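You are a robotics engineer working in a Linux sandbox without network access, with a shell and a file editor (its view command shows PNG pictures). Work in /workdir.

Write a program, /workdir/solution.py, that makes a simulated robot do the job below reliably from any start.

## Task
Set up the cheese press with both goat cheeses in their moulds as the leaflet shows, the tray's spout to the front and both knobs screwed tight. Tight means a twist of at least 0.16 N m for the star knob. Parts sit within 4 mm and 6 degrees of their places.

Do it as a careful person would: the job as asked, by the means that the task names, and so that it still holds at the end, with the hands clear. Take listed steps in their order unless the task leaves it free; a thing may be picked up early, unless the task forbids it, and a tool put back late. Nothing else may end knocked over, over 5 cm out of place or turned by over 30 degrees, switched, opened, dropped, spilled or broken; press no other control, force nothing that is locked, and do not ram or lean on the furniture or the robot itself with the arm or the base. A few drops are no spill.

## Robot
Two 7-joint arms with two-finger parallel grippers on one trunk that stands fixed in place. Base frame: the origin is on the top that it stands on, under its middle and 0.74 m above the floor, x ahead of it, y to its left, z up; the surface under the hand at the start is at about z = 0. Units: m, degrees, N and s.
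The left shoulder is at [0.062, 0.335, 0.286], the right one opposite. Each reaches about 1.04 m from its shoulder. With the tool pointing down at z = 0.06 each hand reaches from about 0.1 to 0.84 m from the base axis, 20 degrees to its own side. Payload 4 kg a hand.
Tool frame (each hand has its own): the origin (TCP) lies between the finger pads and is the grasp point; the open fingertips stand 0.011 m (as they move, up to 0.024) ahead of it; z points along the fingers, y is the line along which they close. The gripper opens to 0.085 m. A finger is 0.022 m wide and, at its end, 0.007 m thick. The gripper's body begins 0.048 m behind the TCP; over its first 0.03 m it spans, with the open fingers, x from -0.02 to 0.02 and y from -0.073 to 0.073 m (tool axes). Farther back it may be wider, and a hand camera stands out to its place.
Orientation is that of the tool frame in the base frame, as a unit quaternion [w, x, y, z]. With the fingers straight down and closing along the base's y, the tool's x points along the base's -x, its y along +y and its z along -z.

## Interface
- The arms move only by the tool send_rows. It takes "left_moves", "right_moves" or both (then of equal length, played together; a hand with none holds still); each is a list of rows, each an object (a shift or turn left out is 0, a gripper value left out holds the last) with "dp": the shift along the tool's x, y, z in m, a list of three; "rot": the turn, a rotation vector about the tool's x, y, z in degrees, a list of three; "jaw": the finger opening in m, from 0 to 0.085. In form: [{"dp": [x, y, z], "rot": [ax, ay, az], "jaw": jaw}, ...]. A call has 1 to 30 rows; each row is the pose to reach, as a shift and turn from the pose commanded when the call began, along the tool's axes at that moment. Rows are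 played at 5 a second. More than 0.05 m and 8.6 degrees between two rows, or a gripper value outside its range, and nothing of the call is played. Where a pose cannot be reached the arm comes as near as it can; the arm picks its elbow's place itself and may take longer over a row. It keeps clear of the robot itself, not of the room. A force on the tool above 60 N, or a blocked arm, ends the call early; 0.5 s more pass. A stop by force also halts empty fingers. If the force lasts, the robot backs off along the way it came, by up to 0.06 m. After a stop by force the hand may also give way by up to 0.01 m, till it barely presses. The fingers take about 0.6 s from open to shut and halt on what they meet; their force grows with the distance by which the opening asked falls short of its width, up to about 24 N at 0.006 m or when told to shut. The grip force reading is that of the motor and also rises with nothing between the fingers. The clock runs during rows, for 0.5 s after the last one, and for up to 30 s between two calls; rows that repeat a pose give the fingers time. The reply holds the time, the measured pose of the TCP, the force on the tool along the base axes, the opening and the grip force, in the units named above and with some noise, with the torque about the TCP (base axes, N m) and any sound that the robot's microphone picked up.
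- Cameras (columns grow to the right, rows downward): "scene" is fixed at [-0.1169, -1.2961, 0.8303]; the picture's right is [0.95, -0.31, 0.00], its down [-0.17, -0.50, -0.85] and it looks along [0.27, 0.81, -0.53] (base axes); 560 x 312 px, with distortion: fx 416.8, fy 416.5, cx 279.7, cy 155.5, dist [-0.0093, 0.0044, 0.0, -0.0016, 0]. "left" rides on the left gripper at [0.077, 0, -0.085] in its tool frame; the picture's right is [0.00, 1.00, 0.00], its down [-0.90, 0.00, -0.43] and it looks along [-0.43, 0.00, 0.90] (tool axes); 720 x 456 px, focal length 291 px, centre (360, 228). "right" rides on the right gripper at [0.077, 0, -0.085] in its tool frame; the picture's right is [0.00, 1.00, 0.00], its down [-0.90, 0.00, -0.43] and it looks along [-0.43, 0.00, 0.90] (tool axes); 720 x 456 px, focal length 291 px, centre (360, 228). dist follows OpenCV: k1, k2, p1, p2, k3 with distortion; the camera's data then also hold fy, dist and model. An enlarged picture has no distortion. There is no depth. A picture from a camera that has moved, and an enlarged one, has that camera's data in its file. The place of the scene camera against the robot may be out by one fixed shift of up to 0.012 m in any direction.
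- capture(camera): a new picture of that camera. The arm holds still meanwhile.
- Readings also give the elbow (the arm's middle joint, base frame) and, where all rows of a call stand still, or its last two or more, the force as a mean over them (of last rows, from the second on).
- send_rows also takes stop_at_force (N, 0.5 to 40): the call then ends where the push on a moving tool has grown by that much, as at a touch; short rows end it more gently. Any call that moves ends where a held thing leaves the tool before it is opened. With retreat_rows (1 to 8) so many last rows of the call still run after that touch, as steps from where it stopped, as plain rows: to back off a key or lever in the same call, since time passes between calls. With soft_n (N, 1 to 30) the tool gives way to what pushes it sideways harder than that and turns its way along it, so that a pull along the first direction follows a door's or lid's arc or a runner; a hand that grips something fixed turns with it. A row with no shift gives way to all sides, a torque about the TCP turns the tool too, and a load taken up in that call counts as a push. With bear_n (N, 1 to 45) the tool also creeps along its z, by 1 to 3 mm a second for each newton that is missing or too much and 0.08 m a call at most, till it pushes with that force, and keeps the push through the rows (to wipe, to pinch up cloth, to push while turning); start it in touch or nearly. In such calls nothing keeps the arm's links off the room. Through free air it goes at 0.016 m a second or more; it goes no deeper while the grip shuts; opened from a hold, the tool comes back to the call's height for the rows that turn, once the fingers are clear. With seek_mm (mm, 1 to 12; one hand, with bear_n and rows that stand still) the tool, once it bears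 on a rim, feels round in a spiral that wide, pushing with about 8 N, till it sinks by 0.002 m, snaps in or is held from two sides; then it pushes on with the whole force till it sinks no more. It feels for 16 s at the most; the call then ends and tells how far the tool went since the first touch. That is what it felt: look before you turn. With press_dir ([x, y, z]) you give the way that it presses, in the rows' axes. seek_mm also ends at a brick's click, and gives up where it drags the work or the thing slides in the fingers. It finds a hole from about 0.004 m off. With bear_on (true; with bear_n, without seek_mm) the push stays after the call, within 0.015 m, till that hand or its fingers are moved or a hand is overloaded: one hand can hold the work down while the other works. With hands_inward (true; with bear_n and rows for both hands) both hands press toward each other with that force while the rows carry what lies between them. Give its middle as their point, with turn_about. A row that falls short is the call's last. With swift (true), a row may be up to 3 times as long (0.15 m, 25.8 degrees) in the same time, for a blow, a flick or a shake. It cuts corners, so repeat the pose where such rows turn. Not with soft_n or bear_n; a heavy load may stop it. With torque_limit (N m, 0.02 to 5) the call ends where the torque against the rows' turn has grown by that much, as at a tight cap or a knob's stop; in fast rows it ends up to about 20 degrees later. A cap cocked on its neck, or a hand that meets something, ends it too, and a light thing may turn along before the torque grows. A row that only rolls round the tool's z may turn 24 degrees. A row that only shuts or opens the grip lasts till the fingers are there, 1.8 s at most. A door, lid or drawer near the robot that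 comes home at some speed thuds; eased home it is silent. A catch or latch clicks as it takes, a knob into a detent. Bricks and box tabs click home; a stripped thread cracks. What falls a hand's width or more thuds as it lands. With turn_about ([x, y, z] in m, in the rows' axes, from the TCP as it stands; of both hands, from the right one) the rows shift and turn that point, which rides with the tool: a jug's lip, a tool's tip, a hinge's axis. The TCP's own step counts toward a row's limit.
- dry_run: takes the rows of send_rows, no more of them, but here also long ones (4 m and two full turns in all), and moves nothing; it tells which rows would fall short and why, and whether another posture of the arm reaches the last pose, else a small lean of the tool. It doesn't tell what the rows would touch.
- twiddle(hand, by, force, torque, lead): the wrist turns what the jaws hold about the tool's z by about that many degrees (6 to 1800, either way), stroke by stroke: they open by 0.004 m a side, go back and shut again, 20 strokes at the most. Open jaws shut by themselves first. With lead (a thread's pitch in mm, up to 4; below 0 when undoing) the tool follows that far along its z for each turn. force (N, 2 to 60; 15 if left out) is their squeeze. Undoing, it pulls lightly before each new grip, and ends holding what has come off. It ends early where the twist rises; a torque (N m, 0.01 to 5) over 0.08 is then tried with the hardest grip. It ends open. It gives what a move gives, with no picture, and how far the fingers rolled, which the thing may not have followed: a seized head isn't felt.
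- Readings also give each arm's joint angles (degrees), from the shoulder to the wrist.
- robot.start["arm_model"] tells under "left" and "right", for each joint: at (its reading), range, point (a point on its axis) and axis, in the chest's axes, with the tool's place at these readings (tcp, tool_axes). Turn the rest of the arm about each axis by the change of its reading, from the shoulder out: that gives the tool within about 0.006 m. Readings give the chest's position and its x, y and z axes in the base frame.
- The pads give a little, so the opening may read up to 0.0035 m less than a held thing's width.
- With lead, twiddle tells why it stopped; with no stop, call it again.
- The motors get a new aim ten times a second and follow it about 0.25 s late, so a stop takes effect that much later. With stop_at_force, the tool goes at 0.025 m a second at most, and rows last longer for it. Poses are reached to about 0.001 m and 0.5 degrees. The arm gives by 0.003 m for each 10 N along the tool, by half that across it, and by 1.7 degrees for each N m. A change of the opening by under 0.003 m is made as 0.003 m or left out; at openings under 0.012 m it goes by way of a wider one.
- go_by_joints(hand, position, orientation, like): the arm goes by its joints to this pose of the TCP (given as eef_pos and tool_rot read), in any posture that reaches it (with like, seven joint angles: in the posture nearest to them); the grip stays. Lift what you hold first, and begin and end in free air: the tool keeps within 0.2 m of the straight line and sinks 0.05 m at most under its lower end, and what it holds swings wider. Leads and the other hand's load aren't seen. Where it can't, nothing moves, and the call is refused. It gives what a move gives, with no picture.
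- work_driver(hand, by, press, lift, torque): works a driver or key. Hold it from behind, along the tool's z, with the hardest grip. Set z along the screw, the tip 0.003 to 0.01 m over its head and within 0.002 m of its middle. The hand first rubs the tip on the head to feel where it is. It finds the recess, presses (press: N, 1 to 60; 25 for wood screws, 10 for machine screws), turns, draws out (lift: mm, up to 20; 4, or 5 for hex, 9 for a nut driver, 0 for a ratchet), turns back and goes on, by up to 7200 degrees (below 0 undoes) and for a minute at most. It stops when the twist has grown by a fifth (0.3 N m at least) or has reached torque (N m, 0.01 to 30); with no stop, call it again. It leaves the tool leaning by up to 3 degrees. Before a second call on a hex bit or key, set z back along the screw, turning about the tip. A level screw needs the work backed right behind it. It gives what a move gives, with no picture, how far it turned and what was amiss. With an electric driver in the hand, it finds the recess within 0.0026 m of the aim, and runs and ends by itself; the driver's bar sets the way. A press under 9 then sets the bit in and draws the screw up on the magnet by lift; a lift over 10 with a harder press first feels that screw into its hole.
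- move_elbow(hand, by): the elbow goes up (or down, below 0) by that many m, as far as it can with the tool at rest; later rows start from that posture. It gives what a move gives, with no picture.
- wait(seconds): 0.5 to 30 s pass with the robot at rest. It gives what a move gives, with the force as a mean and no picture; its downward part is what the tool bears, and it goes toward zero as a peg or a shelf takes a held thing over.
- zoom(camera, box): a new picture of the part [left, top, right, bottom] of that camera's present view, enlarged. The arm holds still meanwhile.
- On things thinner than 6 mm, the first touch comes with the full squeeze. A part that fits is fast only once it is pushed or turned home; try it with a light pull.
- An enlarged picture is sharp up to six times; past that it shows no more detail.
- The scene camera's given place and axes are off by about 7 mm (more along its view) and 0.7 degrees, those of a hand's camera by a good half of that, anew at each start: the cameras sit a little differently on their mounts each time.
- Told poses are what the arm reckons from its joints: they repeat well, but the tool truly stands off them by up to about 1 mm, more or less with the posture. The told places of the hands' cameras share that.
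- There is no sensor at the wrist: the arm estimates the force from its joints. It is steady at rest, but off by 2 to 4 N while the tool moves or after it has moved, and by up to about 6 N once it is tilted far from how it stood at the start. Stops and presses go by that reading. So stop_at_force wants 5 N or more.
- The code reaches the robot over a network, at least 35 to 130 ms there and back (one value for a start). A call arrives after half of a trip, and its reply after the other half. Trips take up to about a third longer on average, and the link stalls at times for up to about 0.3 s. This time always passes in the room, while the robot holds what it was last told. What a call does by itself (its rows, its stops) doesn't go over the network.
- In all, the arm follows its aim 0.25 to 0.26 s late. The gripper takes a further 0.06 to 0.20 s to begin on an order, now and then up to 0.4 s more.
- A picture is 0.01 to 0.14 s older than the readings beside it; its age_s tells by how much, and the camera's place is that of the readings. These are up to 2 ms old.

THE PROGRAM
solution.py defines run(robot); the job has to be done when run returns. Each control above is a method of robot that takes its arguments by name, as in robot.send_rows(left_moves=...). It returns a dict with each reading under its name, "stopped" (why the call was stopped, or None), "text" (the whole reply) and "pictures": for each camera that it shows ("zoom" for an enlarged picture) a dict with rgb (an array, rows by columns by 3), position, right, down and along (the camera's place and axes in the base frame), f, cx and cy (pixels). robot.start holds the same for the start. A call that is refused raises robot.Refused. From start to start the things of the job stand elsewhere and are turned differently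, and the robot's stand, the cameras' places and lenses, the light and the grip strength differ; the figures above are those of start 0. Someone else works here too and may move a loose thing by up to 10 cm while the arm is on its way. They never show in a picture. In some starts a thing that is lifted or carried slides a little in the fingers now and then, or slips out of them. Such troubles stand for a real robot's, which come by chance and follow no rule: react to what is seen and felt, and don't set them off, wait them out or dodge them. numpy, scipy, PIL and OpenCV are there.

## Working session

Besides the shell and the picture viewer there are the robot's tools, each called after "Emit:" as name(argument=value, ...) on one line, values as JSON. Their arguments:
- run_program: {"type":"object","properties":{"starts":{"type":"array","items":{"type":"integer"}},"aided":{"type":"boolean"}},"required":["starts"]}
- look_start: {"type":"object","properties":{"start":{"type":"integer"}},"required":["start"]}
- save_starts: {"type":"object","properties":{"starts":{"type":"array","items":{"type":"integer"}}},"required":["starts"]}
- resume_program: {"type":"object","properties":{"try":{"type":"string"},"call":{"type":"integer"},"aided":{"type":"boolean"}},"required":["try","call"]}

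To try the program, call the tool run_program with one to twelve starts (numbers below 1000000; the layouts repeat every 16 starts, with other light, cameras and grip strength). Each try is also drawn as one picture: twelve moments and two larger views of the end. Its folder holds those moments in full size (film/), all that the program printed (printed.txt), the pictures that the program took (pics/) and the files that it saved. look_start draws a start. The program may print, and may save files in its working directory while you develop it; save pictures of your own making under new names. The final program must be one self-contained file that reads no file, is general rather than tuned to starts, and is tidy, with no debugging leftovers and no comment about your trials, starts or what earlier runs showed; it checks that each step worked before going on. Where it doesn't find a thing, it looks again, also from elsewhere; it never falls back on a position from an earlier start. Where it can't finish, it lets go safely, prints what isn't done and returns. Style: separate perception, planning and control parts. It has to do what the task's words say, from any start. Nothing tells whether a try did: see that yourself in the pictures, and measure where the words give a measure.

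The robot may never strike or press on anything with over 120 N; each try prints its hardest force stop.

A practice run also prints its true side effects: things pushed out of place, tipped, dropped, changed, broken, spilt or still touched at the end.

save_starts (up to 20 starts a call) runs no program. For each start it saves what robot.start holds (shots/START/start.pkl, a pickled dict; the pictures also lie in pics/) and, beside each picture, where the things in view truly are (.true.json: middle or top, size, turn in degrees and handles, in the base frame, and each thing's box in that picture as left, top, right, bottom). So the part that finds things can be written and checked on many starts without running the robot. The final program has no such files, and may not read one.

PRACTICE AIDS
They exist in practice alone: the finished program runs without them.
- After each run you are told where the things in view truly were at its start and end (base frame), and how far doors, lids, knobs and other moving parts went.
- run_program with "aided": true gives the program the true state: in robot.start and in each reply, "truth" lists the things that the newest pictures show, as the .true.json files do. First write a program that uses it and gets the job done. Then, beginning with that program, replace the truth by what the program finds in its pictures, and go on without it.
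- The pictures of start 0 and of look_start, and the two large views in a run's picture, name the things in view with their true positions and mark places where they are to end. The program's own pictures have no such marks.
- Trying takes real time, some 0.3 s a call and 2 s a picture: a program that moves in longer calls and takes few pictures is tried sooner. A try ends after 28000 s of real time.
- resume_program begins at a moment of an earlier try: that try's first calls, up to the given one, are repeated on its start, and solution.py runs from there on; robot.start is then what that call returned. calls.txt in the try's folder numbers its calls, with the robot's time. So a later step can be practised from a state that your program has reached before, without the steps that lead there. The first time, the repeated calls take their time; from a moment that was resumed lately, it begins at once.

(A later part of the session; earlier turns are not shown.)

```bash
cd /workdir; cat src/35_scene.py; cat dev/rec.py; cat dev/lg.sh dev/ed.py build.sh; cat dev/replay.py dev/ds.py
```

```text
# ----------------------------------------------------------------------------
# Perception: what stands where
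# ----------------------------------------------------------------------------

class Table:
    """The table top as far as it has been seen: its outline, and a grid of spots on it."""

    def __init__(self, shoulders):
        spots = np.array(list(product(np.arange(-0.18, 0.9, 0.03), np.arange(-1.1, 1.1, 0.03))))
        near = np.min([norm(spots - shoulder[:2], axis=1) for shoulder in shoulders], axis=0)
        self.spots = np.c_[spots, 0 * near][(near < 0.8) & (near > 0.08)]
        self.looks = np.zeros(len(self.spots))
        self.bare = np.zeros(len(self.spots), bool)
        self.corners = np.zeros((0, 2))

    def absorb(self, view, things=()):
        points = np.vstack([self.corners, view.table_points()]).astype(np.float32)
        self.corners = cv2.approxPolyDP(cv2.convexHull(points), 0.003, True)[:, 0]
        covered = self.covered(view, things)
        self.looks += covered
        self.bare[covered] = sample(view.mask(TABLE), view.project(self.spots)[None])[0, covered]

    def covered(self, sight, things):
        """The spots that a camera sees steeply enough to find a part there."""
        steep = norm(self.spots[:, :2] - sight.eye[:2], axis=1) < 1.25 * sight.eye[2]
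        steep[steep] = unhidden(sight, self.spots[steep] + (0, 0, 0.01), things, 0.005)
        return steep

    def overhang(self, points):
        """How far points lie beyond the near edges, and beyond the far ones, where walls may be."""
        along = unit(np.roll(self.corners, -1, axis=0) - self.corners)
        outward = np.c_[along[:, 1], -along[:, 0]]
        beyond = points[:, :2] @ outward.T - (self.corners * outward).sum(1)
        far = outward[:, 0] > 0.3
        return np.array([beyond[:, edges].max(1, initial=-1) for edges in (~far, far)])

    def interest(self):
        """How much there is to learn by looking at each spot."""
        return 0.15 ** self.looks * np.exp(-np.maximum(self.overhang(self.spots), 0).sum(0) / 0.06)


class Scene:
    """What is known of the table and of everything on it."""

    def __init__(self, shoulders):
        self.table = Table(shoulders)
        self.robot = Thing(Kind("robot", robot_shape(shoulders), radius=450), np.eye(4))
        self.leaflet = None
        self.base = None
        self.front = np.zeros(2)    # sum of the ways that pictures show the base to face
        self.loose = []
        self.fitted = {}            # by kind and number of the seat

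    @property
    def press(self):
        return [self.base, *self.fitted.values()] if self.base else []

    @property
    def fixtures(self):
        return [self.robot] + [self.leaflet] * bool(self.leaflet)

    @property
    def front_known(self):
        return norm(self.front) > 1.5

    def things(self, *without):
        return [thing for thing in self.fixtures + self.press + self.loose if thing not in without]

    def of_kind(self, kind):
        return [thing for thing in self.loose if thing.kind is kind]

    def free_seats(self, kind):
        return [index for index in range(kind.count) if (kind, index) not in self.fitted]

    def support(self, kind, index):
        """The thing that holds a seat."""
        below = SEATS[kind][0]
        return self.base if below is BASE else self.fitted[below, index % below.count]

    def seat(self, kind, index):
        places = SEATS[kind][1]
        return self.support(kind, index).pose @ frame(np.array(places[index % len(places)]) * MM)

    def complete(self):
        return bool(self.base) and all(len(self.of_kind(kind)) >= len(self.free_seats(kind))
                                       for kind in PARTS)

    def take_up(self, thing):
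        self.loose.remove(thing)
        if thing.pose[2, 3] < 0.005:
            self.table.bare |= thing.distance(self.table.spots + (0, 0, 0.003)) < 0.02

    def absorb(self, view):
        """Takes in a picture from well above the table."""
        self.table.absorb(view, self.fixtures + self.press)
        plan = plan_of(view, self.table, 0.003)
        for leaflet in detect(plan_of(view, self.table, 0.006), LEAFLET, self.table, [self.robot]):
            if leaflet.merit > (self.leaflet.merit if self.leaflet else 0):
                self.leaflet = leaflet
        if self.front_known:
            self.track_press(view)
        else:
            for base in detect(plan, BASE, self.table, self.fixtures)[:1]:
                self.read_front(view, base)
        standing = self.fixtures + self.press
        self.loose = [thing for thing in (self.review(view, thing) for thing in self.loose)
                      if thing and (thing.pose[2, 3] > 0.02
                                    or not any(overlap(thing, other) for other in standing))]
        for kind in PARTS:
            if sum(thing.merit > 0.6 for thing in self.of_kind(kind)) < len(self.free_seats(kind)):
                for new in detect(plan, kind, self.table, standing):
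                    rivals = [old for old in self.loose if overlap(old, new)]
                    if all(new.merit > old.merit for old in rivals):
                        self.loose = [old for old in self.loose if old not in rivals] + [new]
        _dbg("scene", [(t.kind.name[:4], *(t.pose[:2, 3] / MM).round().astype(int).tolist(), round(yaw_of(t.pose)), round(float(t.merit), 2)) for t in self.things(self.robot, *self.fitted.values())], self.front.round(1))

    def read_front(self, view, base):
        """Notes what a picture tells of the base, and turns it so that its labels face its -y."""
        others = self.things(self.base)
        seen = base.at(fit(view, [base], (3, 3, 6, 0.6, 0.6, 0.5), others).pose)
        for side in (-1, 1):
            sign = label_sign(view, seen, side, others)
            self.front += sign * side * base.pose[:2, 1]
        if base.merit > (self.base.merit - 0.1 if self.base else 0):
            self.base = base
        if self.front @ self.base.pose[:2, 1] > 0:
            self.base.pose = self.base.pose @ upright(yaw=180)

    def review(self, view, thing):
        """A loose part as a picture with a clear view of it shows it; None if it has gone."""
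        others = self.things(thing)
        outline = carry(thing.pose, thing.kind.shape.points)
        if (gap(thing.pose, view.pose) > 0.9 * view.eye[2]
                or unhidden(view, outline, others, 3 * MM).mean() < 0.75):
            return thing
        return settle(view, thing, others, 6.0)

    def track_press(self, view, carried=()):
        """Measures the press anew, searching round about if it has moved. True if it was seen."""
        others = self.fixtures + self.loose + list(carried)
        doubt = 1.5 if view.camera.calibrated else 6.0
        result = fit(view, self.press, (doubt, doubt, doubt / 2, 0.1, 0.1, doubt / 3), others)
        _dbg("press", round(result.support, 2), round(result.visible, 2), round(result.doubt, 2), (result.pose[:3, 3] / MM).round(1), round(yaw_of(result.pose), 2))
        if result.visible > 0.12 and result.support < 0.5:
            plan = plan_of(view, self.table, 0.003)
            near = norm(plan.spots - self.base.pose[:2, 3], axis=2) < 0.15
            for pose in [self.base.pose] + plan.proposals(BASE, 0.0, near):
                motion = facing(pose, yaw_of(self.base.pose), BASE) @ inv(self.base.pose)
                other = fit(view, [thing.moved(motion) for thing in self.press],
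                            (4, 4, doubt / 2, 0.1, 0.1, 2), others)
                if other.visible > 0.12 and other.support > result.support + 0.05:
                    result = other
        if result.support < 0.42 or (result.visible < 0.12
                                     and (result.support < 0.6 or result.doubt > 0.5)):
            return False
        if view.camera.calibrated or gap(result.pose, self.base.pose) > 0.015:
            motion = levelled(result.pose, 0) @ inv(self.base.pose)
            for thing in self.press:
                thing.pose = motion @ thing.pose
        return True

    def measure(self, view, thing, doubt, carried=()):
        """Fits one part of the press by itself; None if the picture does not show it there."""
        others = self.things(thing) + list(carried)
        swing = np.degrees(doubt / thing.kind.radius) if thing.kind.period else 0.01
        swing = 20 if thing.kind is KNOB else swing
        result = fit(view, [thing], (doubt, doubt, doubt / 2, doubt / 3, doubt / 3, swing), others)
        _dbg("measure", thing.kind.name, round(result.support, 2), round(result.visible, 2), round(colour_share(view, thing.at(result.pose), others), 2), ((inv(thing.pose) @ result.pose)[:3, 3] / MM).round(1), turn_between(thing.pose, result.pose).round(1))
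        return result.pose if result.support > 0.45 and result.visible > 0.15 else None


def sits(seated, pose):
    """Whether a part that is seen at this pose counts as sitting on its seat."""
    if seated.kind is CHEESE:  # its mould guides it, and its follower presses it home
        return gap(pose, seated.pose) < 0.005
    return norm((pose - seated.pose)[:3, 3]) < 0.003 and lean_of(pose) < 4


# ---- development recorder ----
import pickle as _pickle, time as _time
class _Rec:
    def __init__(s, robot):
        s.robot = robot; s.start = robot.start; s.Refused = robot.Refused; s.n = 0; s.last = dict(robot.start); s.log = open('log.txt', 'w'); s.t0 = _time.time()
        _pickle.dump({k: v for k, v in robot.start.items()}, open('start.pkl', 'wb'))
    def __getattr__(s, name):
        def f(**kw):
            r = getattr(s.robot, name)(**kw); s.n += 1
            s.last.update(r)
            h = kw.get('hand') or kw.get('camera') or ('left' if 'left_moves' in kw else 'right')
            rows = kw.get(h + '_moves', [])
            extra = [l[:260] for l in r['text'].split('\n') if not l.startswith(('left_', 'right_', 'right joints', 'left joints', 'chest', 'clock', 'taken', 'truth'))]
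            opts = {k: v for k, v in kw.items() if not k.endswith('_moves') and k not in ('hand', 'camera', 'box')}
            line = f"{s.n} t={s.last['clock']} real={_time.time()-s.t0:.0f} {name} {h[0]} n={len(rows)} {opts or ''}"
            if h + '_eef_pos' in r:
                line += f" p={[round(1000*x,1) for x in r[h+'_eef_pos']]} F={r[h+'_ft_force']} T={r[h+'_ft_torque'][2]} w={r[h+'_gripper_width']} g={r[h+'_grasp_force']} j={[round(x) for x in r[h+'_joint angles']]}"
            print(line, *extra, file=s.log, flush=True)
            if r.get('pictures'):
                st = {k: v for k, v in s.last.items() if k not in ('pictures', 'text', 'arm_model')}
                st['pic'] = {k: v for k, v in list(r['pictures'].values())[0].items() if k != 'rgb'}; st['call'] = (name, kw); st['n'] = s.n
                _pickle.dump(st, open(f'pics/{s.n:04d}.pkl', 'wb'))
            return r
        return f
_run = run
def run(robot):
    global _REC
    _REC = _Rec(robot)
    try: _run(_REC)
    except _Enough: print('aborted')
    print('setbacks:', _SB)
class _Enough(BaseException): pass
_SB = []
def _dbg(*a):
    np.set_printoptions(precision=2, suppress=True, linewidth=300, legacy='1.25')
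    print('   #', *a, file=_REC.log, flush=True)
    if a[0] == 'SETBACK':
        _SB.append(f'{_REC.n}:' + str(a[1]).replace('the ', '')[-42:])
        if len(_SB) > 9: raise _Enough
#!/bin/sh
# lg.sh run from to [width]: compact log between calls
awk -v a=$2 -v b=$3 '/^[0-9]+ t=/{n=$1} n>=a&&n<=b' runs/$1/log.txt | sed -e 's/ real=[0-9]*//' -e 's/send_rows/mv/' -e 's/np.float64//g' -e 's/, /,/g' -e "s/{'stop_at_force': /saf/" -e 's/n=0 *$//' -e 's/  */ /g' | grep -v "every row is in reach" | cut -c1-${4:-190}
def sub(f, a, b):
    f='/workdir/src/'+f; s=open(f).read(); assert s.count(a)==1, (f,s.count(a),a); open(f,'w').write(s.replace(a,b))
#!/bin/sh
# build.sh [extra files]: concatenates the sources into solution.py
cd /workdir
if [ "$1" = final ]; then cat src/*.py | grep -v '_dbg(' > solution.py; else cat src/*.py "$@" dev/rec.py > solution.py; fi
python3 -m py_compile solution.py && wc -l solution.py
exec(open('/workdir/dev/ds.py').read())
class FA:
    def __init__(s,st,name,cam):
        s.name=name; s.reach=Reach(st,name); s.camera=cam; s.load=None; s.pose=tool_pose(st[name+'_eef_pos'],0); s.opening=OPEN
    @property
    def twist(s): return s.reach.twist(s.pose)
def setup(run):
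    st,cams,V=load(run); arms=[FA(st,h,cams[h]) for h in('left','right')]
    for m in re.finditer(r'(?m)^\d+ \S+ \S+ capture (.).*\n(?:   #.*\n)*?   # calibrated [a-z ]+ \d \[([^\]]*)\]',open(run+'/log.txt').read()):
        c=cams['left' if m[1]=='l' else 'right']; c.saved=np.array(m[2].split(),float)[:6]
    sc=Scene([a.reach.shoulder for a in arms]); return st,cams,V,arms,sc,Planner(sc,arms)
def use_cal(cams):
    for c in cams.values():
        if hasattr(c,'saved'): c.correction=c.saved; c.calibrated=True
import pickle,sys,glob,json,time,re
exec(''.join(open(f).read() for f in sorted(glob.glob('/workdir/src/*.py')))); sys.path.insert(0,'/workdir/dev'); from mont import mont
def _dbg(*a): print('#',*a)
np.set_printoptions(precision=2,suppress=True,linewidth=170)
NAMES={'press base':BASE,'whey tray':TRAY,'drain plate':PLATE,'cheese mould':MOULD,'fresh goat cheese':CHEESE,'wooden follower':FOLLOWER,'press beam':BEAM,'star knob':KNOB,'leaflet':LEAFLET}
def truth_things(lists):
    T={}
    for l in lists:
        for t in l or []:
            if t['name'] in NAMES:
                p=upright(*t['centre'][:2],t['foot_top_z'][0],t['yaw'])
                if t['name']=='whey tray': p=p@frame((0,.0165,0))
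                T[(t['name'],tuple(t['centre']))]=Thing(NAMES[t['name']],p)
    return list(T.values())
def load(run):
    st=pickle.load(open(run+'/start.pkl','rb')); cams={h:Camera(st['pictures'][h]) for h in('left','right')}
    V={}
    def mk(h,pic,r):
        v=View(cams[h],pic,r[h+'_eef_pos'],r[h+'_gripper_width']); v.rgb=pic['rgb']; v.st=r; v.hand=h; return v
    for k,h in((-1,'left'),(0,'right')): V[k]=mk(h,st['pictures'][h],st)
    pk=sorted(glob.glob(run+'/pics/*.pkl')); pn=sorted([f for f in glob.glob(run+'/pics/*.png') if '/000_' not in f],key=lambda f:int(f.split('/')[-1].split('_')[0]))
    for a,b in zip(pk,pn):
        r=pickle.load(open(a,'rb')); V[r['n']]=mk(r['call'][1]['camera'],dict(r['pic'],rgb=cv2.imread(b)[...,::-1].copy()),r)
    return st,cams,V
def draw(v,things,im=None,col=(0,0,255),k=1):
    if im is None: im=cv2.resize(v.rgb[...,::-1],None,fx=k,fy=k,interpolation=cv2.INTER_CUBIC)
    for t in things:
        P,_=t.kind.shape.edges(carry(inv(t.pose),v.eye))
        for u in (v.project(carry(t.pose,P))+.5)*k-.5:
            if np.abs(u).max()<5000: cv2.circle(im,tuple(int(x) for x in np.round(u*8)),6,col,-1,16,3)
    return im
def survey_runs(): return {int(r.split('start')[1]):r for r in glob.glob('/workdir/runs/01[01]_start*')}
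```

```bash
cd /workdir; ls runs | tail -20; dev/lg.sh 017_start8 280 330 260; cat runs/017_start8/printed.txt
```

```text
013_start10
013_start3
014_start3
015_start0
016_start0
016_start1
016_start10
016_start13
016_start3
016_start4
016_start7
016_start8
017_start0
017_start1
017_start10
017_start13
017_start3
017_start4
017_start7
017_start8
280 t=409.1 mv l n=2 p=[362.7,100.8,126.1] F=[-0.9,2.1,-0.9] T=-0.03 w=0.0335 g=0.0 j=[30,24,-9,114,5,42,2]
281 t=410.6 mv l n=4 p=[362.5,101.2,188.6] F=[0.9,1.6,-2.7] T=-0.03 w=0.0335 g=0.0 j=[29,18,-10,109,4,53,3]
282 t=410.6 capture l 
 # press 0.78 0.53 0.07 [386.5 76.6 -0.4] -44.05
 # measure follower 0.56 0.76 0.88 [-0.2 -0. -0.8] [-0.5 0.5 0. ]
283 t=414.5 go_by_joints r n=0 {'position': [0.1051,-0.586,0.4202],'orientation': [0.001,0.765,-0.644,-0.003],'like': [-79.62409191027179,-12.5,0.0,93.4,0.0,96.0,-0.5587594030496525]} p=[105.2,-586.1,420.4] F=[-0.3,-0.1,2.9] T=0.09 w=0.0853 g=0.0 j=[-77,-7,3,9
285 t=420.0 mv l n=22 p=[259.2,497.0,420.2] F=[0.3,0.0,-1.9] T=-0.01 w=0.0335 g=0.0 j=[-8,-9,26,93,4,95,-6]
287 t=426.8 mv r n=30 p=[385.9,76.7,209.6] F=[-0.8,-0.3,1.2] T=0.05 w=0.0853 g=0.0 j=[-95,-53,-102,78,-51,88,-60]
288 t=426.8 capture r 
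289 t=430.2 mv r n=13 p=[303.0,131.1,300.8] F=[1.8,0.6,1.8] T=-0.05 w=0.0853 g=0.1 j=[-90,-41,-116,66,-36,93,-2]
290 t=430.2 capture r 
291 t=432.6 mv r n=8 p=[445.4,22.5,199.0] F=[0.4,-2.0,1.6] T=-0.04 w=0.0853 g=0.0 j=[-112,-42,-128,79,-34,75,59]
292 t=432.6 capture r 
293 t=436.1 mv r n=13 p=[386.1,77.3,289.8] F=[1.5,-0.6,1.5] T=-0.05 w=0.0853 g=0.1 j=[-112,-33,-144,68,-19,84,116]
294 t=436.1 capture r 
 # press 0.63 0.64 0.08 [380.9 80. 1.4] -44.63
 # scene [('leaf',749,73,-141,0.6),('pres',387,77,-44,0.75),('knob',250,-51,50,0.9),('knob',207,4,7,0.89),('beam',162,279,63,0.89)] [-1.4 -1.4]
 # calibrated press base 4 [ 4.21 -3.32 0.82 -0.15 0.35 -0.35 -0.03 -0.31 -0.14 -0.11 0.09 -0.08 0.16 -0.05 -0.1 -0.02 0.07 0.16 -0.03 -0.11 0.01] 0.3128112985438025
 # press 0.63 0.64 0.08 [385.9 76.6 -0.4] -44.17
 # scene [('leaf',749,73,-141,0.6),('pres',386,77,-44,0.75),('knob',256,-55,51,0.89),('knob',213,0,8,0.87),('beam',167,273,63,0.89)] [-1.4 -1.4]
295 t=448.4 go_by_joints r n=0 {'position': [0.3861,0.0773,0.2898],'orientation': [0.002,0.251,0.968,-0.001],'like': [51.47172661223185,-33.4,0.0,68.4,0.0,83.7,99.45513819290835]} p=[385.8,77.1,290.0] F=[0.8,-1.0,0.6] T=0.1 w=0.0853 g=0.2 j=[53,30,3,70,-2,80,1
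296 t=448.4 dry_run r n=17 right hand would fall short: row 8,9,10,11 (row 8: the arm would meet the other arm; short by 0.108 m and 0.0 degrees; another posture of the arm reaches the last pose)
 # no way right True [167. 273. 189.] -17
297 t=448.4 dry_run r n=9 right hand would fall short: row 8,9 (row 8: the arm would meet the other arm; short by 0.109 m and 0.0 degrees; no clear posture reaches the last pose from here; it does with the tool turned by [7.0,13.0,2.0] degrees about the base a
 # no way right True [166. 270. 190.] -18
 # no way right False [168. 276. 190.] -16
298 t=448.4 dry_run r n=9 right hand would fall short: row 8,9 (row 8: the arm would meet the other arm; short by 0.108 m and 0.0 degrees; no clear posture reaches the last pose from here; it does with the tool turned by [7.0,13.0,4.0] degrees about the base a
 # no way right True [164. 267. 190.] -20
299 t=448.4 dry_run r n=9 right hand would fall short: row 8,9 (row 8: the arm would meet the other arm; short by 0.107 m and 0.0 degrees; no clear posture reaches the last pose from here; it does with the tool turned by [6.0,12.0,6.0] degrees about the base a
 # no way right True [163. 264. 191.] -21
 # no way right False [170. 278. 180.] -15
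300 t=448.4 dry_run r n=9 right hand would fall short: row 8,9 (row 8: the arm would meet the other arm; short by 0.107 m and 0.0 degrees; no clear posture reaches the last pose from here; it does with the tool turned by [-5.0,13.0,4.0] degrees about the base 
 # no way right True [163. 264. 191.] 159
301 t=448.4 dry_run r n=17 right hand would fall short: row 8,9,10,11 (row 8: the arm would meet the other arm; short by 0.108 m and 0.0 degrees; another posture of the arm reaches the last pose)
 # no way right True [167. 273. 189.] -17
302 t=448.4 dry_run r n=9 right hand would fall short: row 8,9 (row 8: the arm would meet the other arm; short by 0.107 m and 0.0 degrees; no clear posture reaches the last pose from here; it does with the tool turned by [6.0,12.0,6.0] degrees about the base a
 # no way right True [163. 264. 191.] -21
 # no way right False [170. 278. 180.] -15
 # no way right False [168. 276. 190.] -16
303 t=448.4 dry_run r n=9 right hand would fall short: row 8,9 (row 8: the arm would meet the other arm; short by 0.108 m and 0.0 degrees; no clear posture reaches the last pose from here; it does with the tool turned by [7.0,13.0,4.0] degrees about the base a
 # no way right True [164. 267. 190.] -20
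304 t=448.4 dry_run r n=9 right hand would fall short: row 8,9 (row 8: the arm would meet the other arm; short by 0.107 m and 0.0 degrees; no clear posture reaches the last pose from here; it does with the tool turned by [-5.0,13.0,4.0] degrees about the base 
 # no way right True [163. 264. 191.] 159
305 t=448.4 dry_run r n=17 right hand would fall short: row 8,9,10,11 (row 8: the arm would meet the other arm; short by 0.108 m and 0.0 degrees; another posture of the arm reaches the last pose)
 # no way right True [167. 273. 189.] -17
306 t=448.4 dry_run r n=9 right hand would fall short: row 8,9 (row 8: the arm would meet the other arm; short by 0.107 m and 0.0 degrees; no clear posture reaches the last pose from here; it does with the tool turned by [6.0,12.0,6.0] degrees about the base a
 # no way right True [163. 264. 191.] -21
 # no way right False [170. 278. 180.] -15
 # no way right False [168. 276. 190.] -16
307 t=448.4 dry_run r n=9 right hand would fall short: row 8,9 (row 8: the arm would meet the other arm; short by 0.108 m and 0.0 degrees; no clear posture reaches the last pose from here; it does with the tool turned by [7.0,13.0,4.0] degrees about the base a
 # no way right True [164. 267. 190.] -20
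308 t=448.4 dry_run r n=9 right hand would fall short: row 8,9 (row 8: the arm would meet the other arm; short by 0.107 m and 0.0 degrees; no clear posture reaches the last pose from here; it does with the tool turned by [-5.0,13.0,4.0] degrees about the base 
 # no way right True [163. 264. 191.] 159
309 t=448.4 dry_run r n=9 right hand would fall short: row 8,9 (row 8: the arm would meet the other arm; short by 0.107 m and 0.0 degrees; no clear posture reaches the last pose from here; it does with the tool turned by [6.0,12.0,6.0] degrees about the base a
 # no way right True [163. 264. 191.] -21
 # no way right False [170. 278. 180.] -15
310 t=448.4 dry_run r n=17 right hand would fall short: row 8,9,10,11 (row 8: the arm would meet the other arm; short by 0.108 m and 0.0 degrees; another posture of the arm reaches the last pose)
 # no way right True [167. 273. 189.] -17
 # no way right False [168. 276. 190.] -16
311 t=448.4 dry_run r n=9 right hand would fall short: row 8,9 (row 8: the arm would meet the other arm; short by 0.108 m and 0.0 degrees; no clear posture reaches the last pose from here; it does with the tool turned by [7.0,13.0,4.0] degrees about the base a
 # no way right True [164. 267. 190.] -20
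312 t=448.4 dry_run r n=9 right hand would fall short: row 8,9 (row 8: the arm would meet the other arm; short by 0.107 m and 0.0 degrees; no clear posture reaches the last pose from here; it does with the tool turned by [-5.0,13.0,4.0] degrees about the base 
 # no way right True [163. 264. 191.] 159
313 t=448.4 dry_run r n=9 right hand would fall short: row 8,9 (row 8: the arm would meet the other arm; short by 0.107 m and 0.0 degrees; no clear posture reaches the last pose from here; it does with the tool turned by [6.0,12.0,6.0] degrees about the base a
 # no way right True [163. 264. 191.] -21
 # no way right False [170. 278. 180.] -15
314 t=448.4 dry_run r n=17 right hand would fall short: row 8,9,10,11 (row 8: the arm would meet the other arm; short by 0.108 m and 0.0 degrees; another posture of the arm reaches the last pose)
 # no way right True [167. 273. 189.] -17
 # no way right False [168. 276. 190.] -16
315 t=448.4 dry_run r n=9 right hand would fall short: row 8,9 (row 8: the arm would meet the other arm; short by 0.108 m and 0.0 degrees; no clear posture reaches the last pose from here; it does with the tool turned by [7.0,13.0,4.0] degrees about the base a
 # no way right True [164. 267. 190.] -20
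 # SETBACK no beam was found within reach
316 t=448.4 dry_run r n=9 right hand would fall short: row 8,9 (row 8: the arm would meet the other arm; short by 0.107 m and 0.0 degrees; no clear posture reaches the last pose from here; it does with the tool turned by [-5.0,13.0,4.0] degrees about the base 
 # no way right True [163. 264. 191.] 159
317 t=448.4 dry_run r n=9 right hand would fall short: row 8,9 (row 8: the arm would meet the other arm; short by 0.107 m and 0.0 degrees; no clear posture reaches the last pose from here; it does with the tool turned by [6.0,12.0,6.0] degrees about the base a
 # no way right True [163. 264. 191.] -21
 # no way right False [170. 278. 180.] -15
 # no way right False [168. 276. 190.] -16
318 t=448.4 dry_run r n=9 right hand would fall short: row 8,9 (row 8: the arm would meet the other arm; short by 0.108 m and 0.0 degrees; no clear posture reaches the last pose from here; it does with the tool turned by [7.0,13.0,4.0] degrees about the base a
 # no way right True [164. 267. 190.] -20
319 t=448.4 dry_run r n=17 right hand would fall short: row 8,9,10,11 (row 8: the arm would meet the other arm; short by 0.108 m and 0.0 degrees; another posture of the arm reaches the last pose)
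 # no way right True [167. 273. 189.] -17
320 t=448.4 dry_run r n=9 right hand would fall short: row 8,9 (row 8: the arm would meet the other arm; short by 0.107 m and 0.0 degrees; no clear posture reaches the last pose from here; it does with the tool turned by [-5.0,13.0,4.0] degrees about the base 
 # no way right True [163. 264. 191.] 159
321 t=448.4 dry_run r n=9 right hand would fall short: row 8,9 (row 8: the arm would meet the other arm; short by 0.107 m and 0.0 degrees; no clear posture reaches the last pose from here; it does with the tool turned by [6.0,12.0,6.0] degrees about the base a
 # no way right True [163. 264. 191.] -21
 # no way right False [170. 278. 180.] -15
 # no way right False [168. 276. 190.] -16
322 t=448.4 dry_run r n=9 right hand would fall short: row 8,9 (row 8: the arm would meet the other arm; short by 0.108 m and 0.0 degrees; no clear posture reaches the last pose from here; it does with the tool turned by [7.0,13.0,4.0] degrees about the base a
 # no way right True [164. 267. 190.] -20
323 t=448.4 dry_run r n=17 right hand would fall short: row 8,9,10,11 (row 8: the arm would meet the other arm; short by 0.108 m and 0.0 degrees; another posture of the arm reaches the last pose)
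 # no way right True [167. 273. 189.] -17
324 t=448.4 dry_run r n=9 right hand would fall short: row 8,9 (row 8: the arm would meet the other arm; short by 0.107 m and 0.0 degrees; no clear posture reaches the last pose from here; it does with the tool turned by [-5.0,13.0,4.0] degrees about the base 
 # no way right True [163. 264. 191.] 159
325 t=448.4 dry_run r n=9 right hand would fall short: row 8,9 (row 8: the arm would meet the other arm; short by 0.107 m and 0.0 degrees; no clear posture reaches the last pose from here; it does with the tool turned by [6.0,12.0,6.0] degrees about the base a
 # no way right True [163. 264. 191.] -21
 # no way right False [170. 278. 180.] -15
 # no way right False [168. 276. 190.] -16
326 t=448.4 dry_run r n=9 right hand would fall short: row 8,9 (row 8: the arm would meet the other arm; short by 0.108 m and 0.0 degrees; no clear posture reaches the last pose from here; it does with the tool turned by [7.0,13.0,4.0] degrees about the base a
 # no way right True [164. 267. 190.] -20
327 t=448.4 dry_run r n=17 right hand would fall short: row 8,9,10,11 (row 8: the arm would meet the other arm; short by 0.108 m and 0.0 degrees; another posture of the arm reaches the last pose)
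 # no way right True [167. 273. 189.] -17
328 t=448.4 dry_run r n=9 right hand would fall short: row 8,9 (row 8: the arm would meet the other arm; short by 0.107 m and 0.0 degrees; no clear posture reaches the last pose from here; it does with the tool turned by [-5.0,13.0,4.0] degrees about the base 
 # no way right True [163. 264. 191.] 159
329 t=448.4 dry_run r n=9 right hand would fall short: row 8,9 (row 8: the arm would meet the other arm; short by 0.107 m and 0.0 degrees; no clear posture reaches the last pose from here; it does with the tool turned by [6.0,12.0,6.0] degrees about the base a
 # no way right True [163. 264. 191.] -21
 # no way right False [170. 278. 180.] -15
 # no way right False [168. 276. 190.] -16
330 t=448.4 dry_run r n=9 right hand would fall short: row 8,9 (row 8: the arm would meet the other arm; short by 0.108 m and 0.0 degrees; no clear posture reaches the last pose from here; it does with the tool turned by [7.0,13.0,4.0] degrees about the base a
 # no way right True [164. 267. 190.] -20
Not done (no beam was found within reach): beam not fitted, knob not fitted, knob not fitted, knobs not tight.
setbacks: ['315:no beam was found within reach', '339:no beam was found within reach', '363:no beam was found within reach', '387:no beam was found within reach']
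```

```bash
cd /workdir; grep -n "twiddle" runs/017_start0/log.txt | cut -c1-700; cat runs/017_start3/printed.txt; dev/lg.sh 017_start3 40 56 260
```

```text
470:318 t=562.4 real=1889 twiddle r n=0 {'by': 1800.0, 'torque': 0.25, 'lead': 1.25} p=[325.2, -103.6, 170.3] F=[1.2, 0.3, 0.8] T=-0.2 w=0.0548 g=0.1 j=[97, 47, 95, 118, -49, 74, -175] fingers rolled: 1000.0 strokes: 6
535:367 t=699.0 real=2441 twiddle r n=0 {'by': 1800.0, 'torque': 0.25, 'lead': 1.25} p=[316.2, -273.3, 169.7] F=[0.2, 0.4, 0.7] T=-0.05 w=0.054 g=0.1 j=[18, 6, 6, 130, 0, 44, -156] fingers rolled: 950.0 strokes: 6
551:379 t=764.0 real=2704 twiddle l n=0 {'by': 540.0, 'torque': 0.25, 'lead': 1.25} p=[325.4, -102.7, 168.3] F=[-0.4, 0.9, -0.7] T=0.09 w=0.054 g=0.0 j=[53, 34, -9, 86, 5, 60, 24] fingers rolled: 540.0 strokes: 5
565:391 t=832.7 real=3020 twiddle r n=0 {'by': 540.0, 'torque': 0.25, 'lead': 1.25} p=[316.9, -273.5, 166.1] F=[0.4, -1.7, 0.4] T=-0.19 w=0.054 g=0.0 j=[-12, 8, -26, 130, 4, 43, -10] fingers rolled: 540.0 strokes: 5
579:403 t=895.9 real=3271 twiddle l n=0 {'by': 540.0, 'torque': 0.25, 'lead': 1.25} p=[325.2, -102.7, 166.3] F=[-1.6, 1.7, -0.1] T=0.12 w=0.054 g=0.0 j=[48, 36, -16, 85, 10, 61, 20] fingers rolled: 540.0 strokes: 5
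593:415 t=959.2 real=3495 twiddle r n=0 {'by': 540.0, 'torque': 0.25, 'lead': 1.25} p=[316.7, -273.1, 166.9] F=[0.5, 0.6, -0.9] T=-0.23 w=0.054 g=0.1 j=[2, 6, -13, 130, 4, 43, -10] fingers rolled: 540.0 strokes: 5
605:425 t=988.5 real=3585 twiddle l n=0 {'by': 540.0, 'torque': 0.25, 'lead': 1.25} p=[326.0, -103.4, 166.9] F=[-0.6, -0.3, -1.2] T=0.0 w=0.054 g=0.1 j=[36, 40, -40, 85, 27, 65, 88] fingers rolled: 68.0 strokes: 3 stopped: the twist at the wrist rose to the torque asked for
617:435 t=1021.1 real=3683 twiddle r n=0 {'by': 540.0, 'torque': 0.25, 'lead': 1.25} p=[316.3, -273.2, 166.7] F=[1.6, -0.7, 1.1] T=-0.13 w=0.054 g=0.0 j=[9, 6, -3, 130, 0, 44, -70] fingers rolled: 114.0 strokes: 3 stopped: the twist at the wrist rose to the torque asked for
Not done (the right arm fell short of a pose): knobs not tight.
setbacks: ['49:t tool; commanded pose is now measured one', '92:t tool; commanded pose is now measured one', '419:a knob is out of reach', '430:right arm fell short of a pose', '434:right arm fell short of a pose', '435:right arm fell short of a pose']
40 t=107.4 mv l n=9 saf8} p=[461.7,137.7,16.6] F=[1.1,-0.1,1.5] T=0.07 w=0.0851 g=0.1 j=[13,45,-21,105,28,36,32]
41 t=108.4 mv l n=2 p=[462.4,138.5,18.1] F=[0.9,-0.2,0.6] T=-0.05 w=0.0851 g=0.0 j=[12,45,-21,105,28,36,32]
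42 t=109.4 mv l n=2 p=[461.0,137.8,16.7] F=[1.4,0.5,1.2] T=-0.02 w=0.0851 g=0.1 j=[13,45,-21,105,28,36,32]
43 t=110.4 mv l n=2 p=[461.5,138.8,16.7] F=[0.9,-0.7,1.1] T=0.06 w=0.0851 g=0.1 j=[12,45,-21,105,28,36,32]
44 t=111.8 mv l n=2 p=[461.4,138.7,16.7] F=[0.0,-1.0,1.5] T=0.03 w=0.078 g=29.2 j=[12,45,-21,105,28,36,32]
45 t=113.0 mv l n=3 p=[461.5,138.8,41.8] F=[0.3,-0.2,-2.5] T=-0.17 w=0.078 g=29.2 j=[11,42,-22,105,26,39,34]
46 t=113.0 capture l 
 # held tray [0.7,0.7,0.7] 0.86 1.0 [-0.23 0.01 0.47] [ 0.15 -0.14 0.2 ]
48 t=114.9 mv l n=20 p=[461.7,140.0,124.9] F=[2.1,-0.3,-1.3] T=0.01 w=0.0683 g=0.2 j=[7,34,-28,101,21,51,39] stopped in row 4 (left hand): the held thing left the tool; the commanded pose is now the measured one
49 t=116.3 mv l n=4 p=[461.1,138.3,80.0] F=[0.9,-0.4,-0.1] T=0.2 w=0.0683 g=0.1 j=[10,38,-25,103,24,44,36]
 # SETBACK the left arm was stopped: stopped in row 4 (left hand): the held thing left the tool; the commanded pose is now the measured one
50 t=117.6 mv l n=2 p=[461.2,138.6,79.9] F=[0.9,-0.4,-0.2] T=0.2 w=0.0823 g=0.1 j=[10,38,-25,103,24,44,36]
51 t=119.2 mv l n=5 p=[461.0,138.7,189.5] F=[1.1,1.2,-0.8] T=-0.08 w=0.0823 g=0.1 j=[6,29,-30,96,17,61,42]
52 t=119.2 capture l 
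 # press 0.0 0.0 inf [ 409.4 -125.2 0. ] -92.94
 # scene [('leaf',693,162,-81,0.56),('pres',409,-125,-93,0.69),('foll',538,-122,0,0.84),('foll',598,-354,0,0.79),('knob',452,-304,1,0.83),('knob',464,-435,56,0.87),('chee',265,-543,0,0.73),('chee',355,-553,0,0.74),('drai',192,-47,158,0.57),('beam',227,-260,110
54 t=122.5 mv l n=4 p=[461.7,139.2,189.3] F=[1.0,0.8,-0.5] T=-0.06 w=0.0851 g=0.0 j=[6,29,-30,95,17,61,42]
55 t=122.5 capture l 
 # press 0.0 0.0 inf [ 409.4 -125.2 0. ] -92.94
 # scene [('leaf',693,162,-81,0.56),('pres',409,-125,-93,0.69),('foll',538,-122,0,0.84),('foll',598,-354,0,0.79),('knob',452,-304,1,0.83),('knob',464,-435,56,0.87),('chee',265,-543,0,0.73),('chee',355,-553,0,0.74),('drai',192,-47,158,0.57),('beam',227,-260,110
56 t=125.5 mv l n=7 p=[462.1,138.0,41.3] F=[0.6,0.7,-0.6] T=0.02 w=0.0851 g=0.0 j=[11,43,-22,104,26,39,35]
```

```bash
cd /workdir; dev/lg.sh 017_start3 84 104 240 | grep -v scene; dev/lg.sh 017_start3 405 436 260 | grep -v scene
```

```text
84 t=162.1 mv l n=2 p=[188.6,-46.3,36.6] F=[0.4,0.9,-0.3] T=0.01 w=0.0297 g=0.1 j=[52,40,-27,115,33,33,10]
85 t=163.1 mv l n=2 p=[189.7,-46.7,35.7] F=[0.3,1.1,0.1] T=-0.01 w=0.0297 g=0.0 j=[52,41,-28,114,33,33,10]
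86 t=164.2 mv l n=2 p=[188.5,-46.0,35.4] F=[0.8,1.0,0.7] T=-0.03 w=0.0297 g=0.0 j=[52,40,-27,115,34,33,10]
87 t=165.6 mv l n=2 p=[188.5,-46.0,35.4] F=[0.8,1.0,0.7] T=-0.02 w=0.0049 g=29.5 j=[52,40,-27,115,34,33,10]
88 t=166.8 mv l n=3 p=[189.0,-46.7,61.1] F=[2.4,1.1,-2.5] T=-0.09 w=0.0049 g=29.5 j=[50,38,-30,114,31,36,12]
89 t=166.8 capture l 
 # held drain plate [0.7,0.7,0.7] 0.8 1.0 [-0.08 -0.06 0.38] [0.11 0.24 0.22]
91 t=168.8 mv l n=26 p=[188.3,-45.9,177.3] F=[0.4,-1.1,-1.8] T=-0.13 w=0.0 g=25.5 j=[42,26,-40,106,21,55,21] stopped in row 6 (left hand): the held thing left the tool; the commanded pose is now the measured one
92 t=170.2 mv l n=4 p=[188.5,-46.6,124.6] F=[0.2,0.1,0.7] T=0.06 w=0.0 g=25.5 j=[45,31,-37,110,25,47,17]
 # SETBACK the left arm was stopped: stopped in row 6 (left hand): the held thing left the tool; the commanded pose is now the measured one
93 t=171.6 mv l n=2 p=[188.5,-46.6,124.8] F=[0.2,0.1,0.8] T=0.06 w=0.014 g=0.0 j=[45,31,-37,110,26,47,17]
94 t=173.1 mv l n=4 p=[188.5,-46.9,189.1] F=[1.0,1.1,-1.5] T=-0.15 w=0.014 g=0.1 j=[42,25,-41,105,20,57,22]
95 t=173.1 capture l 
 # press 0.74 0.69 0.14 [ 408.8 -125.3 -0.3] -92.9
96 t=176.0 mv l n=4 p=[188.6,-46.6,260.2] F=[1.4,-0.4,-0.6] T=-0.03 w=0.014 g=0.0 j=[39,20,-43,97,15,68,26]
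97 t=178.6 go_by_joints l n=0 {'position': [0.1886,-0.0466,0.2602],'orientation': [0.001,-0.556,0.831,-0.001],'like': [71.24286459189345,20.1,0.0,97.1,0.0,68.5,41.18632322554111]} p=[188.6,-46.7,260.0] F=[1.3,1.4,-0.3] T=-0.22 w=0.014 g=0.1
99 t=180.8 mv l n=6 p=[188.8,-51.5,188.6] F=[1.6,0.5,1.7] T=0.14 w=0.0301 g=0.0 j=[68,20,-4,105,2,55,42]
100 t=180.8 capture l 
 # press 0.74 0.71 0.14 [ 409.1 -125.3 -0.2] -92.88
101 t=183.8 mv l n=7 p=[187.8,-51.3,64.4] F=[0.5,-0.1,1.7] T=0.0 w=0.0301 g=0.1 j=[69,34,-4,114,4,33,40]
102 t=183.8 capture l 
 # settle drain plate 0.71 [188.8 -50.2 0. ] 154.9 [0.2 1.3]
103 t=185.1 mv l n=2 p=[189.4,-51.1,64.4] F=[0.2,-0.4,0.6] T=-0.04 w=0.0301 g=0.2 j=[68,33,-4,114,4,32,40]
104 t=187.7 mv l n=10 saf8} p=[188.6,-49.6,35.4] F=[-1.2,-0.4,0.9] T=-0.03 w=0.0301 g=0.1 j=[70,37,-2,115,3,28,41]
405 t=717.4 dry_run r n=8 right hand would fall short: row 1 (row 1: joint 6,7 at its end (1 is at the shoulder); short by 0.018 m and 0.0 degrees; another posture of the arm reaches the last pose)
406 t=717.4 dry_run r n=8 right hand would fall short: row 1 (row 1: joint 6,7 at its end (1 is at the shoulder); short by 0.018 m and 0.0 degrees; another posture of the arm reaches the last pose)
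407 t=717.4 dry_run r n=8 right hand would fall short: row 1 (row 1: joint 6,7 at its end (1 is at the shoulder); short by 0.018 m and 0.0 degrees; another posture of the arm reaches the last pose)
408 t=717.4 dry_run r n=8 right hand would fall short: row 1 (row 1: joint 6,7 at its end (1 is at the shoulder); short by 0.018 m and 0.0 degrees; another posture of the arm reaches the last pose)
409 t=717.4 dry_run r n=8 right hand would fall short: row 1 (row 1: joint 6,7 at its end (1 is at the shoulder); short by 0.018 m and 0.0 degrees; another posture of the arm reaches the last pose)
410 t=717.4 dry_run r n=8 right hand would fall short: row 1 (row 1: joint 6,7 at its end (1 is at the shoulder); short by 0.018 m and 0.0 degrees; another posture of the arm reaches the last pose)
411 t=717.4 dry_run l n=9 left hand would fall short: row 6,7,8,9 (row 6: the arm would meet the other arm; short by 0.032 m and 3.0 degrees; no clear posture reaches the last pose from here; it does with the tool turned by [-30.0,-2.0,0.0] degrees about the b
 # no way left True [ 405. -210. 210.] 17
412 t=719.0 go_by_joints r n=0 {'position': [0.4049,-0.2098,0.2596],'orientation': [-0.005,0.28,0.96,-0.006],'like': [19.441721506708816,49.1,0.0,104.6,0.0,93.3,-170.0]} p=[404.9,-209.8,259.7] F=[-2.0,-0.5,-0.9] T=-0.1 w=0.0483 g=0.1 j=[75,49,107,105,-45,93,-1
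413 t=719.0 dry_run r n=8 right hand would fall short: row 1 (row 1: joint 6,7 at its end (1 is at the shoulder); short by 0.018 m and 0.0 degrees; another posture of the arm reaches the last pose)
414 t=719.0 dry_run r n=8 right hand would fall short: row 1 (row 1: joint 6,7 at its end (1 is at the shoulder); short by 0.018 m and 0.0 degrees; another posture of the arm reaches the last pose)
415 t=719.0 dry_run r n=8 right hand would fall short: row 1 (row 1: joint 6,7 at its end (1 is at the shoulder); short by 0.018 m and 0.0 degrees; another posture of the arm reaches the last pose)
416 t=719.0 dry_run r n=8 right hand would fall short: row 1 (row 1: joint 6,7 at its end (1 is at the shoulder); short by 0.018 m and 0.0 degrees; another posture of the arm reaches the last pose)
417 t=719.0 dry_run r n=8 right hand would fall short: row 1 (row 1: joint 6,7 at its end (1 is at the shoulder); short by 0.018 m and 0.0 degrees; another posture of the arm reaches the last pose)
418 t=719.0 dry_run r n=8 right hand would fall short: row 1 (row 1: joint 6,7 at its end (1 is at the shoulder); short by 0.018 m and 0.0 degrees; another posture of the arm reaches the last pose)
419 t=719.0 dry_run l n=9 left hand would fall short: row 6,7,8,9 (row 6: the arm would meet the other arm; short by 0.02 m and 1.0 degrees; no clear posture reaches the last pose from here; it does with the tool turned by [-28.0,-10.0,0.0] degrees about the b
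 # no way left True [ 405. -210. 210.] 32
 # SETBACK a knob is out of reach
420 t=720.7 go_by_joints r n=0 {'position': [0.4049,-0.2098,0.2597],'orientation': [-0.005,0.28,0.96,-0.006],'like': [19.441721506708816,49.1,0.0,104.6,0.0,93.3,-170.0]} p=[404.9,-209.8,259.6] F=[-2.0,-0.4,-0.9] T=-0.11 w=0.0483 g=0.1 j=[75,49,107,105,-45,93,-
422 t=724.8 mv r n=16 p=[405.5,-209.9,259.4] F=[-0.1,0.8,0.7] T=-0.11 w=0.0563 g=0.1 j=[78,26,84,105,-27,73,-90]
423 t=729.2 mv r n=19 p=[404.5,-210.7,209.7] F=[1.3,-0.1,1.4] T=0.1 w=0.0563 g=0.2 j=[60,18,52,111,-16,59,4]
424 t=729.2 capture r 
 # press 0.59 0.35 0.08 [ 408.4 -124.7 -0.1] -93.05
 # measure knob 0.76 1.0 1.0 [ 0. -0. -0.3] [0.1 0.2 0.2]
425 t=731.0 mv r n=3 p=[405.0,-209.4,189.7] F=[-1.7,0.3,-1.6] T=0.08 w=0.0563 g=0.1 j=[58,20,51,113,-19,55,6]
426 t=733.2 mv r n=8 saf8} p=[404.3,-209.1,169.9] F=[-1.6,-0.5,0.0] T=0.1 w=0.0563 g=0.0 j=[56,22,49,115,-22,52,9]
427 t=734.2 mv r n=2 p=[405.0,-210.3,169.4] F=[-0.9,0.0,-0.6] T=0.11 w=0.0563 g=0.1 j=[56,23,49,114,-21,53,8]
428 t=735.2 mv r n=2 p=[404.3,-209.7,169.4] F=[0.0,1.3,-0.9] T=0.08 w=0.0563 g=0.1 j=[56,22,49,115,-21,52,8]
429 t=772.1 twiddle r n=0 {'by': 540.0,'torque': 0.25,'lead': 1.25} p=[404.5,-209.8,167.3] F=[0.0,-0.8,-0.7] T=-0.08 w=0.0539 g=0.1 j=[71,34,75,115,-37,60,-154] fingers rolled: 540.0 strokes: 4
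430 t=774.7 mv r n=26 p=[404.4,-209.7,181.4] F=[-1.7,2.2,0.6] T=-0.04 w=0.0539 g=0.1 j=[63,81,126,114,-64,117,-175] right hand out of reach,approached as far as the arm can: row 9 (row 9: joint 6,7 at its end (1 is at the shoulder); short by 0.001 m and 4.0 de
 # SETBACK the right arm fell short of a pose
431 t=775.9 mv r n=2 p=[404.4,-209.9,181.4] F=[-1.6,2.4,0.6] T=-0.04 w=0.0679 g=0.1 j=[63,81,126,114,-64,117,-175]
432 t=777.2 mv r n=3 p=[403.2,-211.5,201.2] F=[-0.8,-0.3,-1.8] T=-0.21 w=0.0679 g=0.0 j=[63,78,127,112,-62,118,-175]
433 t=777.2 capture r 
 # press 0.6 0.26 0.08 [ 409.1 -125. -0.4] -93.32
434 t=778.9 mv r n=4 p=[402.7,-212.5,208.2] F=[-1.2,-0.6,-0.6] T=-0.14 w=0.0679 g=0.0 j=[63,77,128,112,-61,118,-175] right hand out of reach,approached as far as the arm can: row 1 (row 1: joint 6,7 at its end (1 is at the shoulder); short by 0.008 m and 0.0 d
 # SETBACK the right arm fell short of a pose
435 t=780.0 mv r n=4 p=[402.3,-213.4,220.6] F=[-1.4,-0.3,-2.7] T=-0.05 w=0.0679 g=0.1 j=[63,75,128,110,-60,118,-175] right hand out of reach,approached as far as the arm can: row 2 (row 2: joint 6,7 at its end (1 is at the shoulder); short by 0.026 m and 0.0 d
 # SETBACK the right arm fell short of a pose
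436 t=780.8 mv r n=5 p=[401.3,-215.0,230.7] F=[-0.7,0.6,-1.9] T=-0.14 w=0.0679 g=0.0 j=[63,74,128,110,-59,118,-175] right hand out of reach,approached as far as the arm can: row 1 (row 1: joint 6,7 at its end (1 is at the shoulder); short by 0.008 m and 0.0 de
```

```bash
cd /workdir; for r in runs/017_*; do echo $r; grep -B1 "twiddle" $r/log.txt | grep -v '^--' | sed -e 's/ real=[0-9]*//' -e "s/{'by': //" -e "s/, 'torque.*1.25}//" -e 's/F=.* j=/j=/' -e 's/n=[0-9]* *//' | cut -c1-170; done
```

```text
runs/017_start0
   # insert knob True 0.0 [-0.2 -0.6]
318 t=562.4 twiddle r 1800.0 p=[325.2, -103.6, 170.3] j=[97, 47, 95, 118, -49, 74, -175] fingers rolled: 1000.0 strokes: 6
   # insert knob True 0.0 [-0.2 -0.6]
367 t=699.0 twiddle r 1800.0 p=[316.2, -273.3, 169.7] j=[18, 6, 6, 130, 0, 44, -156] fingers rolled: 950.0 strokes: 6
378 t=717.3 send_rows l p=[325.5, -103.6, 169.6] j=[64, 34, 9, 86, -6, 61, 32]
379 t=764.0 twiddle l 540.0 p=[325.4, -102.7, 168.3] j=[53, 34, -9, 86, 5, 60, 24] fingers rolled: 540.0 strokes: 5
390 t=786.1 send_rows r p=[316.5, -273.8, 168.8] j=[-39, 13, -58, 129, 15, 45, -23]
391 t=832.7 twiddle r 540.0 p=[316.9, -273.5, 166.1] j=[-12, 8, -26, 130, 4, 43, -10] fingers rolled: 540.0 strokes: 5
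402 t=849.4 send_rows l p=[325.8, -103.3, 167.6] j=[52, 35, -11, 86, 8, 60, 22]
403 t=895.9 twiddle l 540.0 p=[325.2, -102.7, 166.3] j=[48, 36, -16, 85, 10, 61, 20] fingers rolled: 540.0 strokes: 5
414 t=912.6 send_rows r p=[317.1, -273.0, 168.6] j=[-7, 7, -21, 129, 4, 44, -10]
415 t=959.2 twiddle r 540.0 p=[316.7, -273.1, 166.9] j=[2, 6, -13, 130, 4, 43, -10] fingers rolled: 540.0 strokes: 5
424 t=974.0 send_rows l p=[325.6, -103.9, 167.0] j=[47, 36, -18, 86, 12, 61, 17]
425 t=988.5 twiddle l 540.0 p=[326.0, -103.4, 166.9] j=[36, 40, -40, 85, 27, 65, 88] fingers rolled: 68.0 strokes: 3 stopped: the twist at the wrist rose to the torque as
434 t=1005.1 send_rows r p=[317.9, -273.4, 167.2] j=[2, 7, -11, 130, 2, 44, -7]
435 t=1021.1 twiddle r 540.0 p=[316.3, -273.2, 166.7] j=[9, 6, -3, 130, 0, 44, -70] fingers rolled: 114.0 strokes: 3 stopped: the twist at the wrist rose to the torque as
runs/017_start1
   # insert knob True -0.1 [-0.7 -0.2]
319 t=554.5 twiddle l 1800.0 p=[417.6, 259.2, 169.4] j=[-39, 49, -87, 112, 53, 74, 175] fingers rolled: 1010.0 strokes: 6
   # insert knob True 0.9 [-0.2 -0.4]
361 t=662.2 twiddle r 1800.0 p=[303.8, 132.2, 171.3] j=[83, 39, 36, 83, -24, 66, -175] fingers rolled: 900.0 strokes: 6
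379 t=679.8 send_rows r p=[302.9, 132.5, 169.9] j=[62, 36, -1, 82, 0, 63, -14]
380 t=716.5 twiddle r 540.0 p=[303.8, 133.6, 168.7] j=[83, 39, 36, 84, -24, 65, -175] fingers rolled: 540.0 strokes: 4
runs/017_start10
   # insert knob True 0.5 [ 0.4 -0.3]
271 t=457.4 twiddle r 1800.0 p=[654.6, -205.6, 171.6] j=[29, 50, 39, 62, -29, 77, -166] fingers rolled: 890.0 strokes: 6
runs/017_start13
   # insert knob True -0.3 [-0.   0.2]
323 t=577.5 twiddle r 1800.0 p=[582.1, -297.3, 170.7] j=[30, 42, 47, 84, -31, 68, -170] fingers rolled: 840.0 strokes: 6
   # insert knob True 0.3 [-0.1 -0.7]
353 t=683.4 twiddle r 1800.0 p=[528.1, -136.7, 170.0] j=[53, 42, 54, 88, -35, 69, -176] fingers rolled: 1010.0 strokes: 6
366 t=702.7 send_rows r p=[582.8, -297.6, 170.0] j=[17, 37, 23, 83, -15, 63, -2]
367 t=739.4 twiddle r 540.0 p=[582.3, -297.7, 167.7] j=[32, 44, 52, 84, -36, 71, -166] fingers rolled: 540.0 strokes: 4
374 t=753.1 send_rows r p=[527.4, -136.3, 170.0] j=[20, 33, -3, 87, 2, 59, 5]
375 t=789.8 twiddle r 540.0 p=[527.5, -136.2, 168.0] j=[47, 38, 41, 88, -26, 64, -151] fingers rolled: 540.0 strokes: 4
384 t=805.3 send_rows r p=[582.1, -298.0, 169.9] j=[5, 36, 3, 82, -2, 62, 2]
385 t=842.1 twiddle r 540.0 p=[581.9, -297.6, 168.4] j=[30, 41, 46, 84, -31, 68, -155] fingers rolled: 540.0 strokes: 4
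runs/017_start3
   # insert knob True -0.1 [ 0.2 -0.9]
338 t=598.7 twiddle r 1800.0 p=[413.8, -40.1, 170.1] j=[78, 40, 64, 98, -39, 67, -176] fingers rolled: 980.0 strokes: 6
   # insert knob True -0.3 [ 0.1 -0.3]
367 t=705.1 twiddle r 1800.0 p=[404.6, -209.3, 169.5] j=[73, 49, 93, 114, -50, 76, -176] fingers rolled: 1020.0 strokes: 6
428 t=735.2 send_rows r p=[404.3, -209.7, 169.4] j=[56, 22, 49, 115, -21, 52, 8]
429 t=772.1 twiddle r 540.0 p=[404.5, -209.8, 167.3] j=[71, 34, 75, 115, -37, 60, -154] fingers rolled: 540.0 strokes: 4
runs/017_start4
   # insert knob True 0.4 [ 0.  -0.1]
286 t=508.1 twiddle r 1800.0 p=[586.6, -294.7, 170.5] j=[32, 43, 50, 83, -33, 69, -171] fingers rolled: 910.0 strokes: 6
runs/017_start7
   # insert knob True -0.1 [-0.3 -0.2]
277 t=483.2 twiddle r 1800.0 p=[265.0, -77.3, 171.3] j=[57, 13, 9, 120, -4, 47, -156] fingers rolled: 900.0 strokes: 6
   # insert knob True -0.1 [-0.3 -0. ]
320 t=601.7 twiddle r 1800.0 p=[205.0, -237.6, 169.1] j=[-7, -8, -34, 142, -6, 44, -154] fingers rolled: 920.0 strokes: 6
330 t=617.0 send_rows r p=[205.2, -237.9, 169.7] j=[31, -6, -1, 142, 0, 44, 33]
331 t=653.6 twiddle r 540.0 p=[205.6, -236.9, 167.6] j=[2, -6, -27, 142, -4, 44, -142] fingers rolled: 540.0 strokes: 4
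346 t=674.7 send_rows r p=[205.3, -237.8, 168.9] j=[-5, -7, -32, 142, -6, 44, 42]
347 t=712.0 twiddle r 540.0 p=[205.5, -237.4, 167.1] j=[-60, -27, -62, 142, -30, 54, -97] fingers rolled: 540.0 strokes: 4
356 t=727.1 send_rows r p=[263.8, -77.5, 170.6] j=[18, 18, -41, 119, 16, 48, 2]
357 t=763.9 twiddle r 540.0 p=[264.6, -77.8, 169.3] j=[53, 13, 3, 120, -1, 47, -159] fingers rolled: 540.0 strokes: 4
runs/017_start8
```

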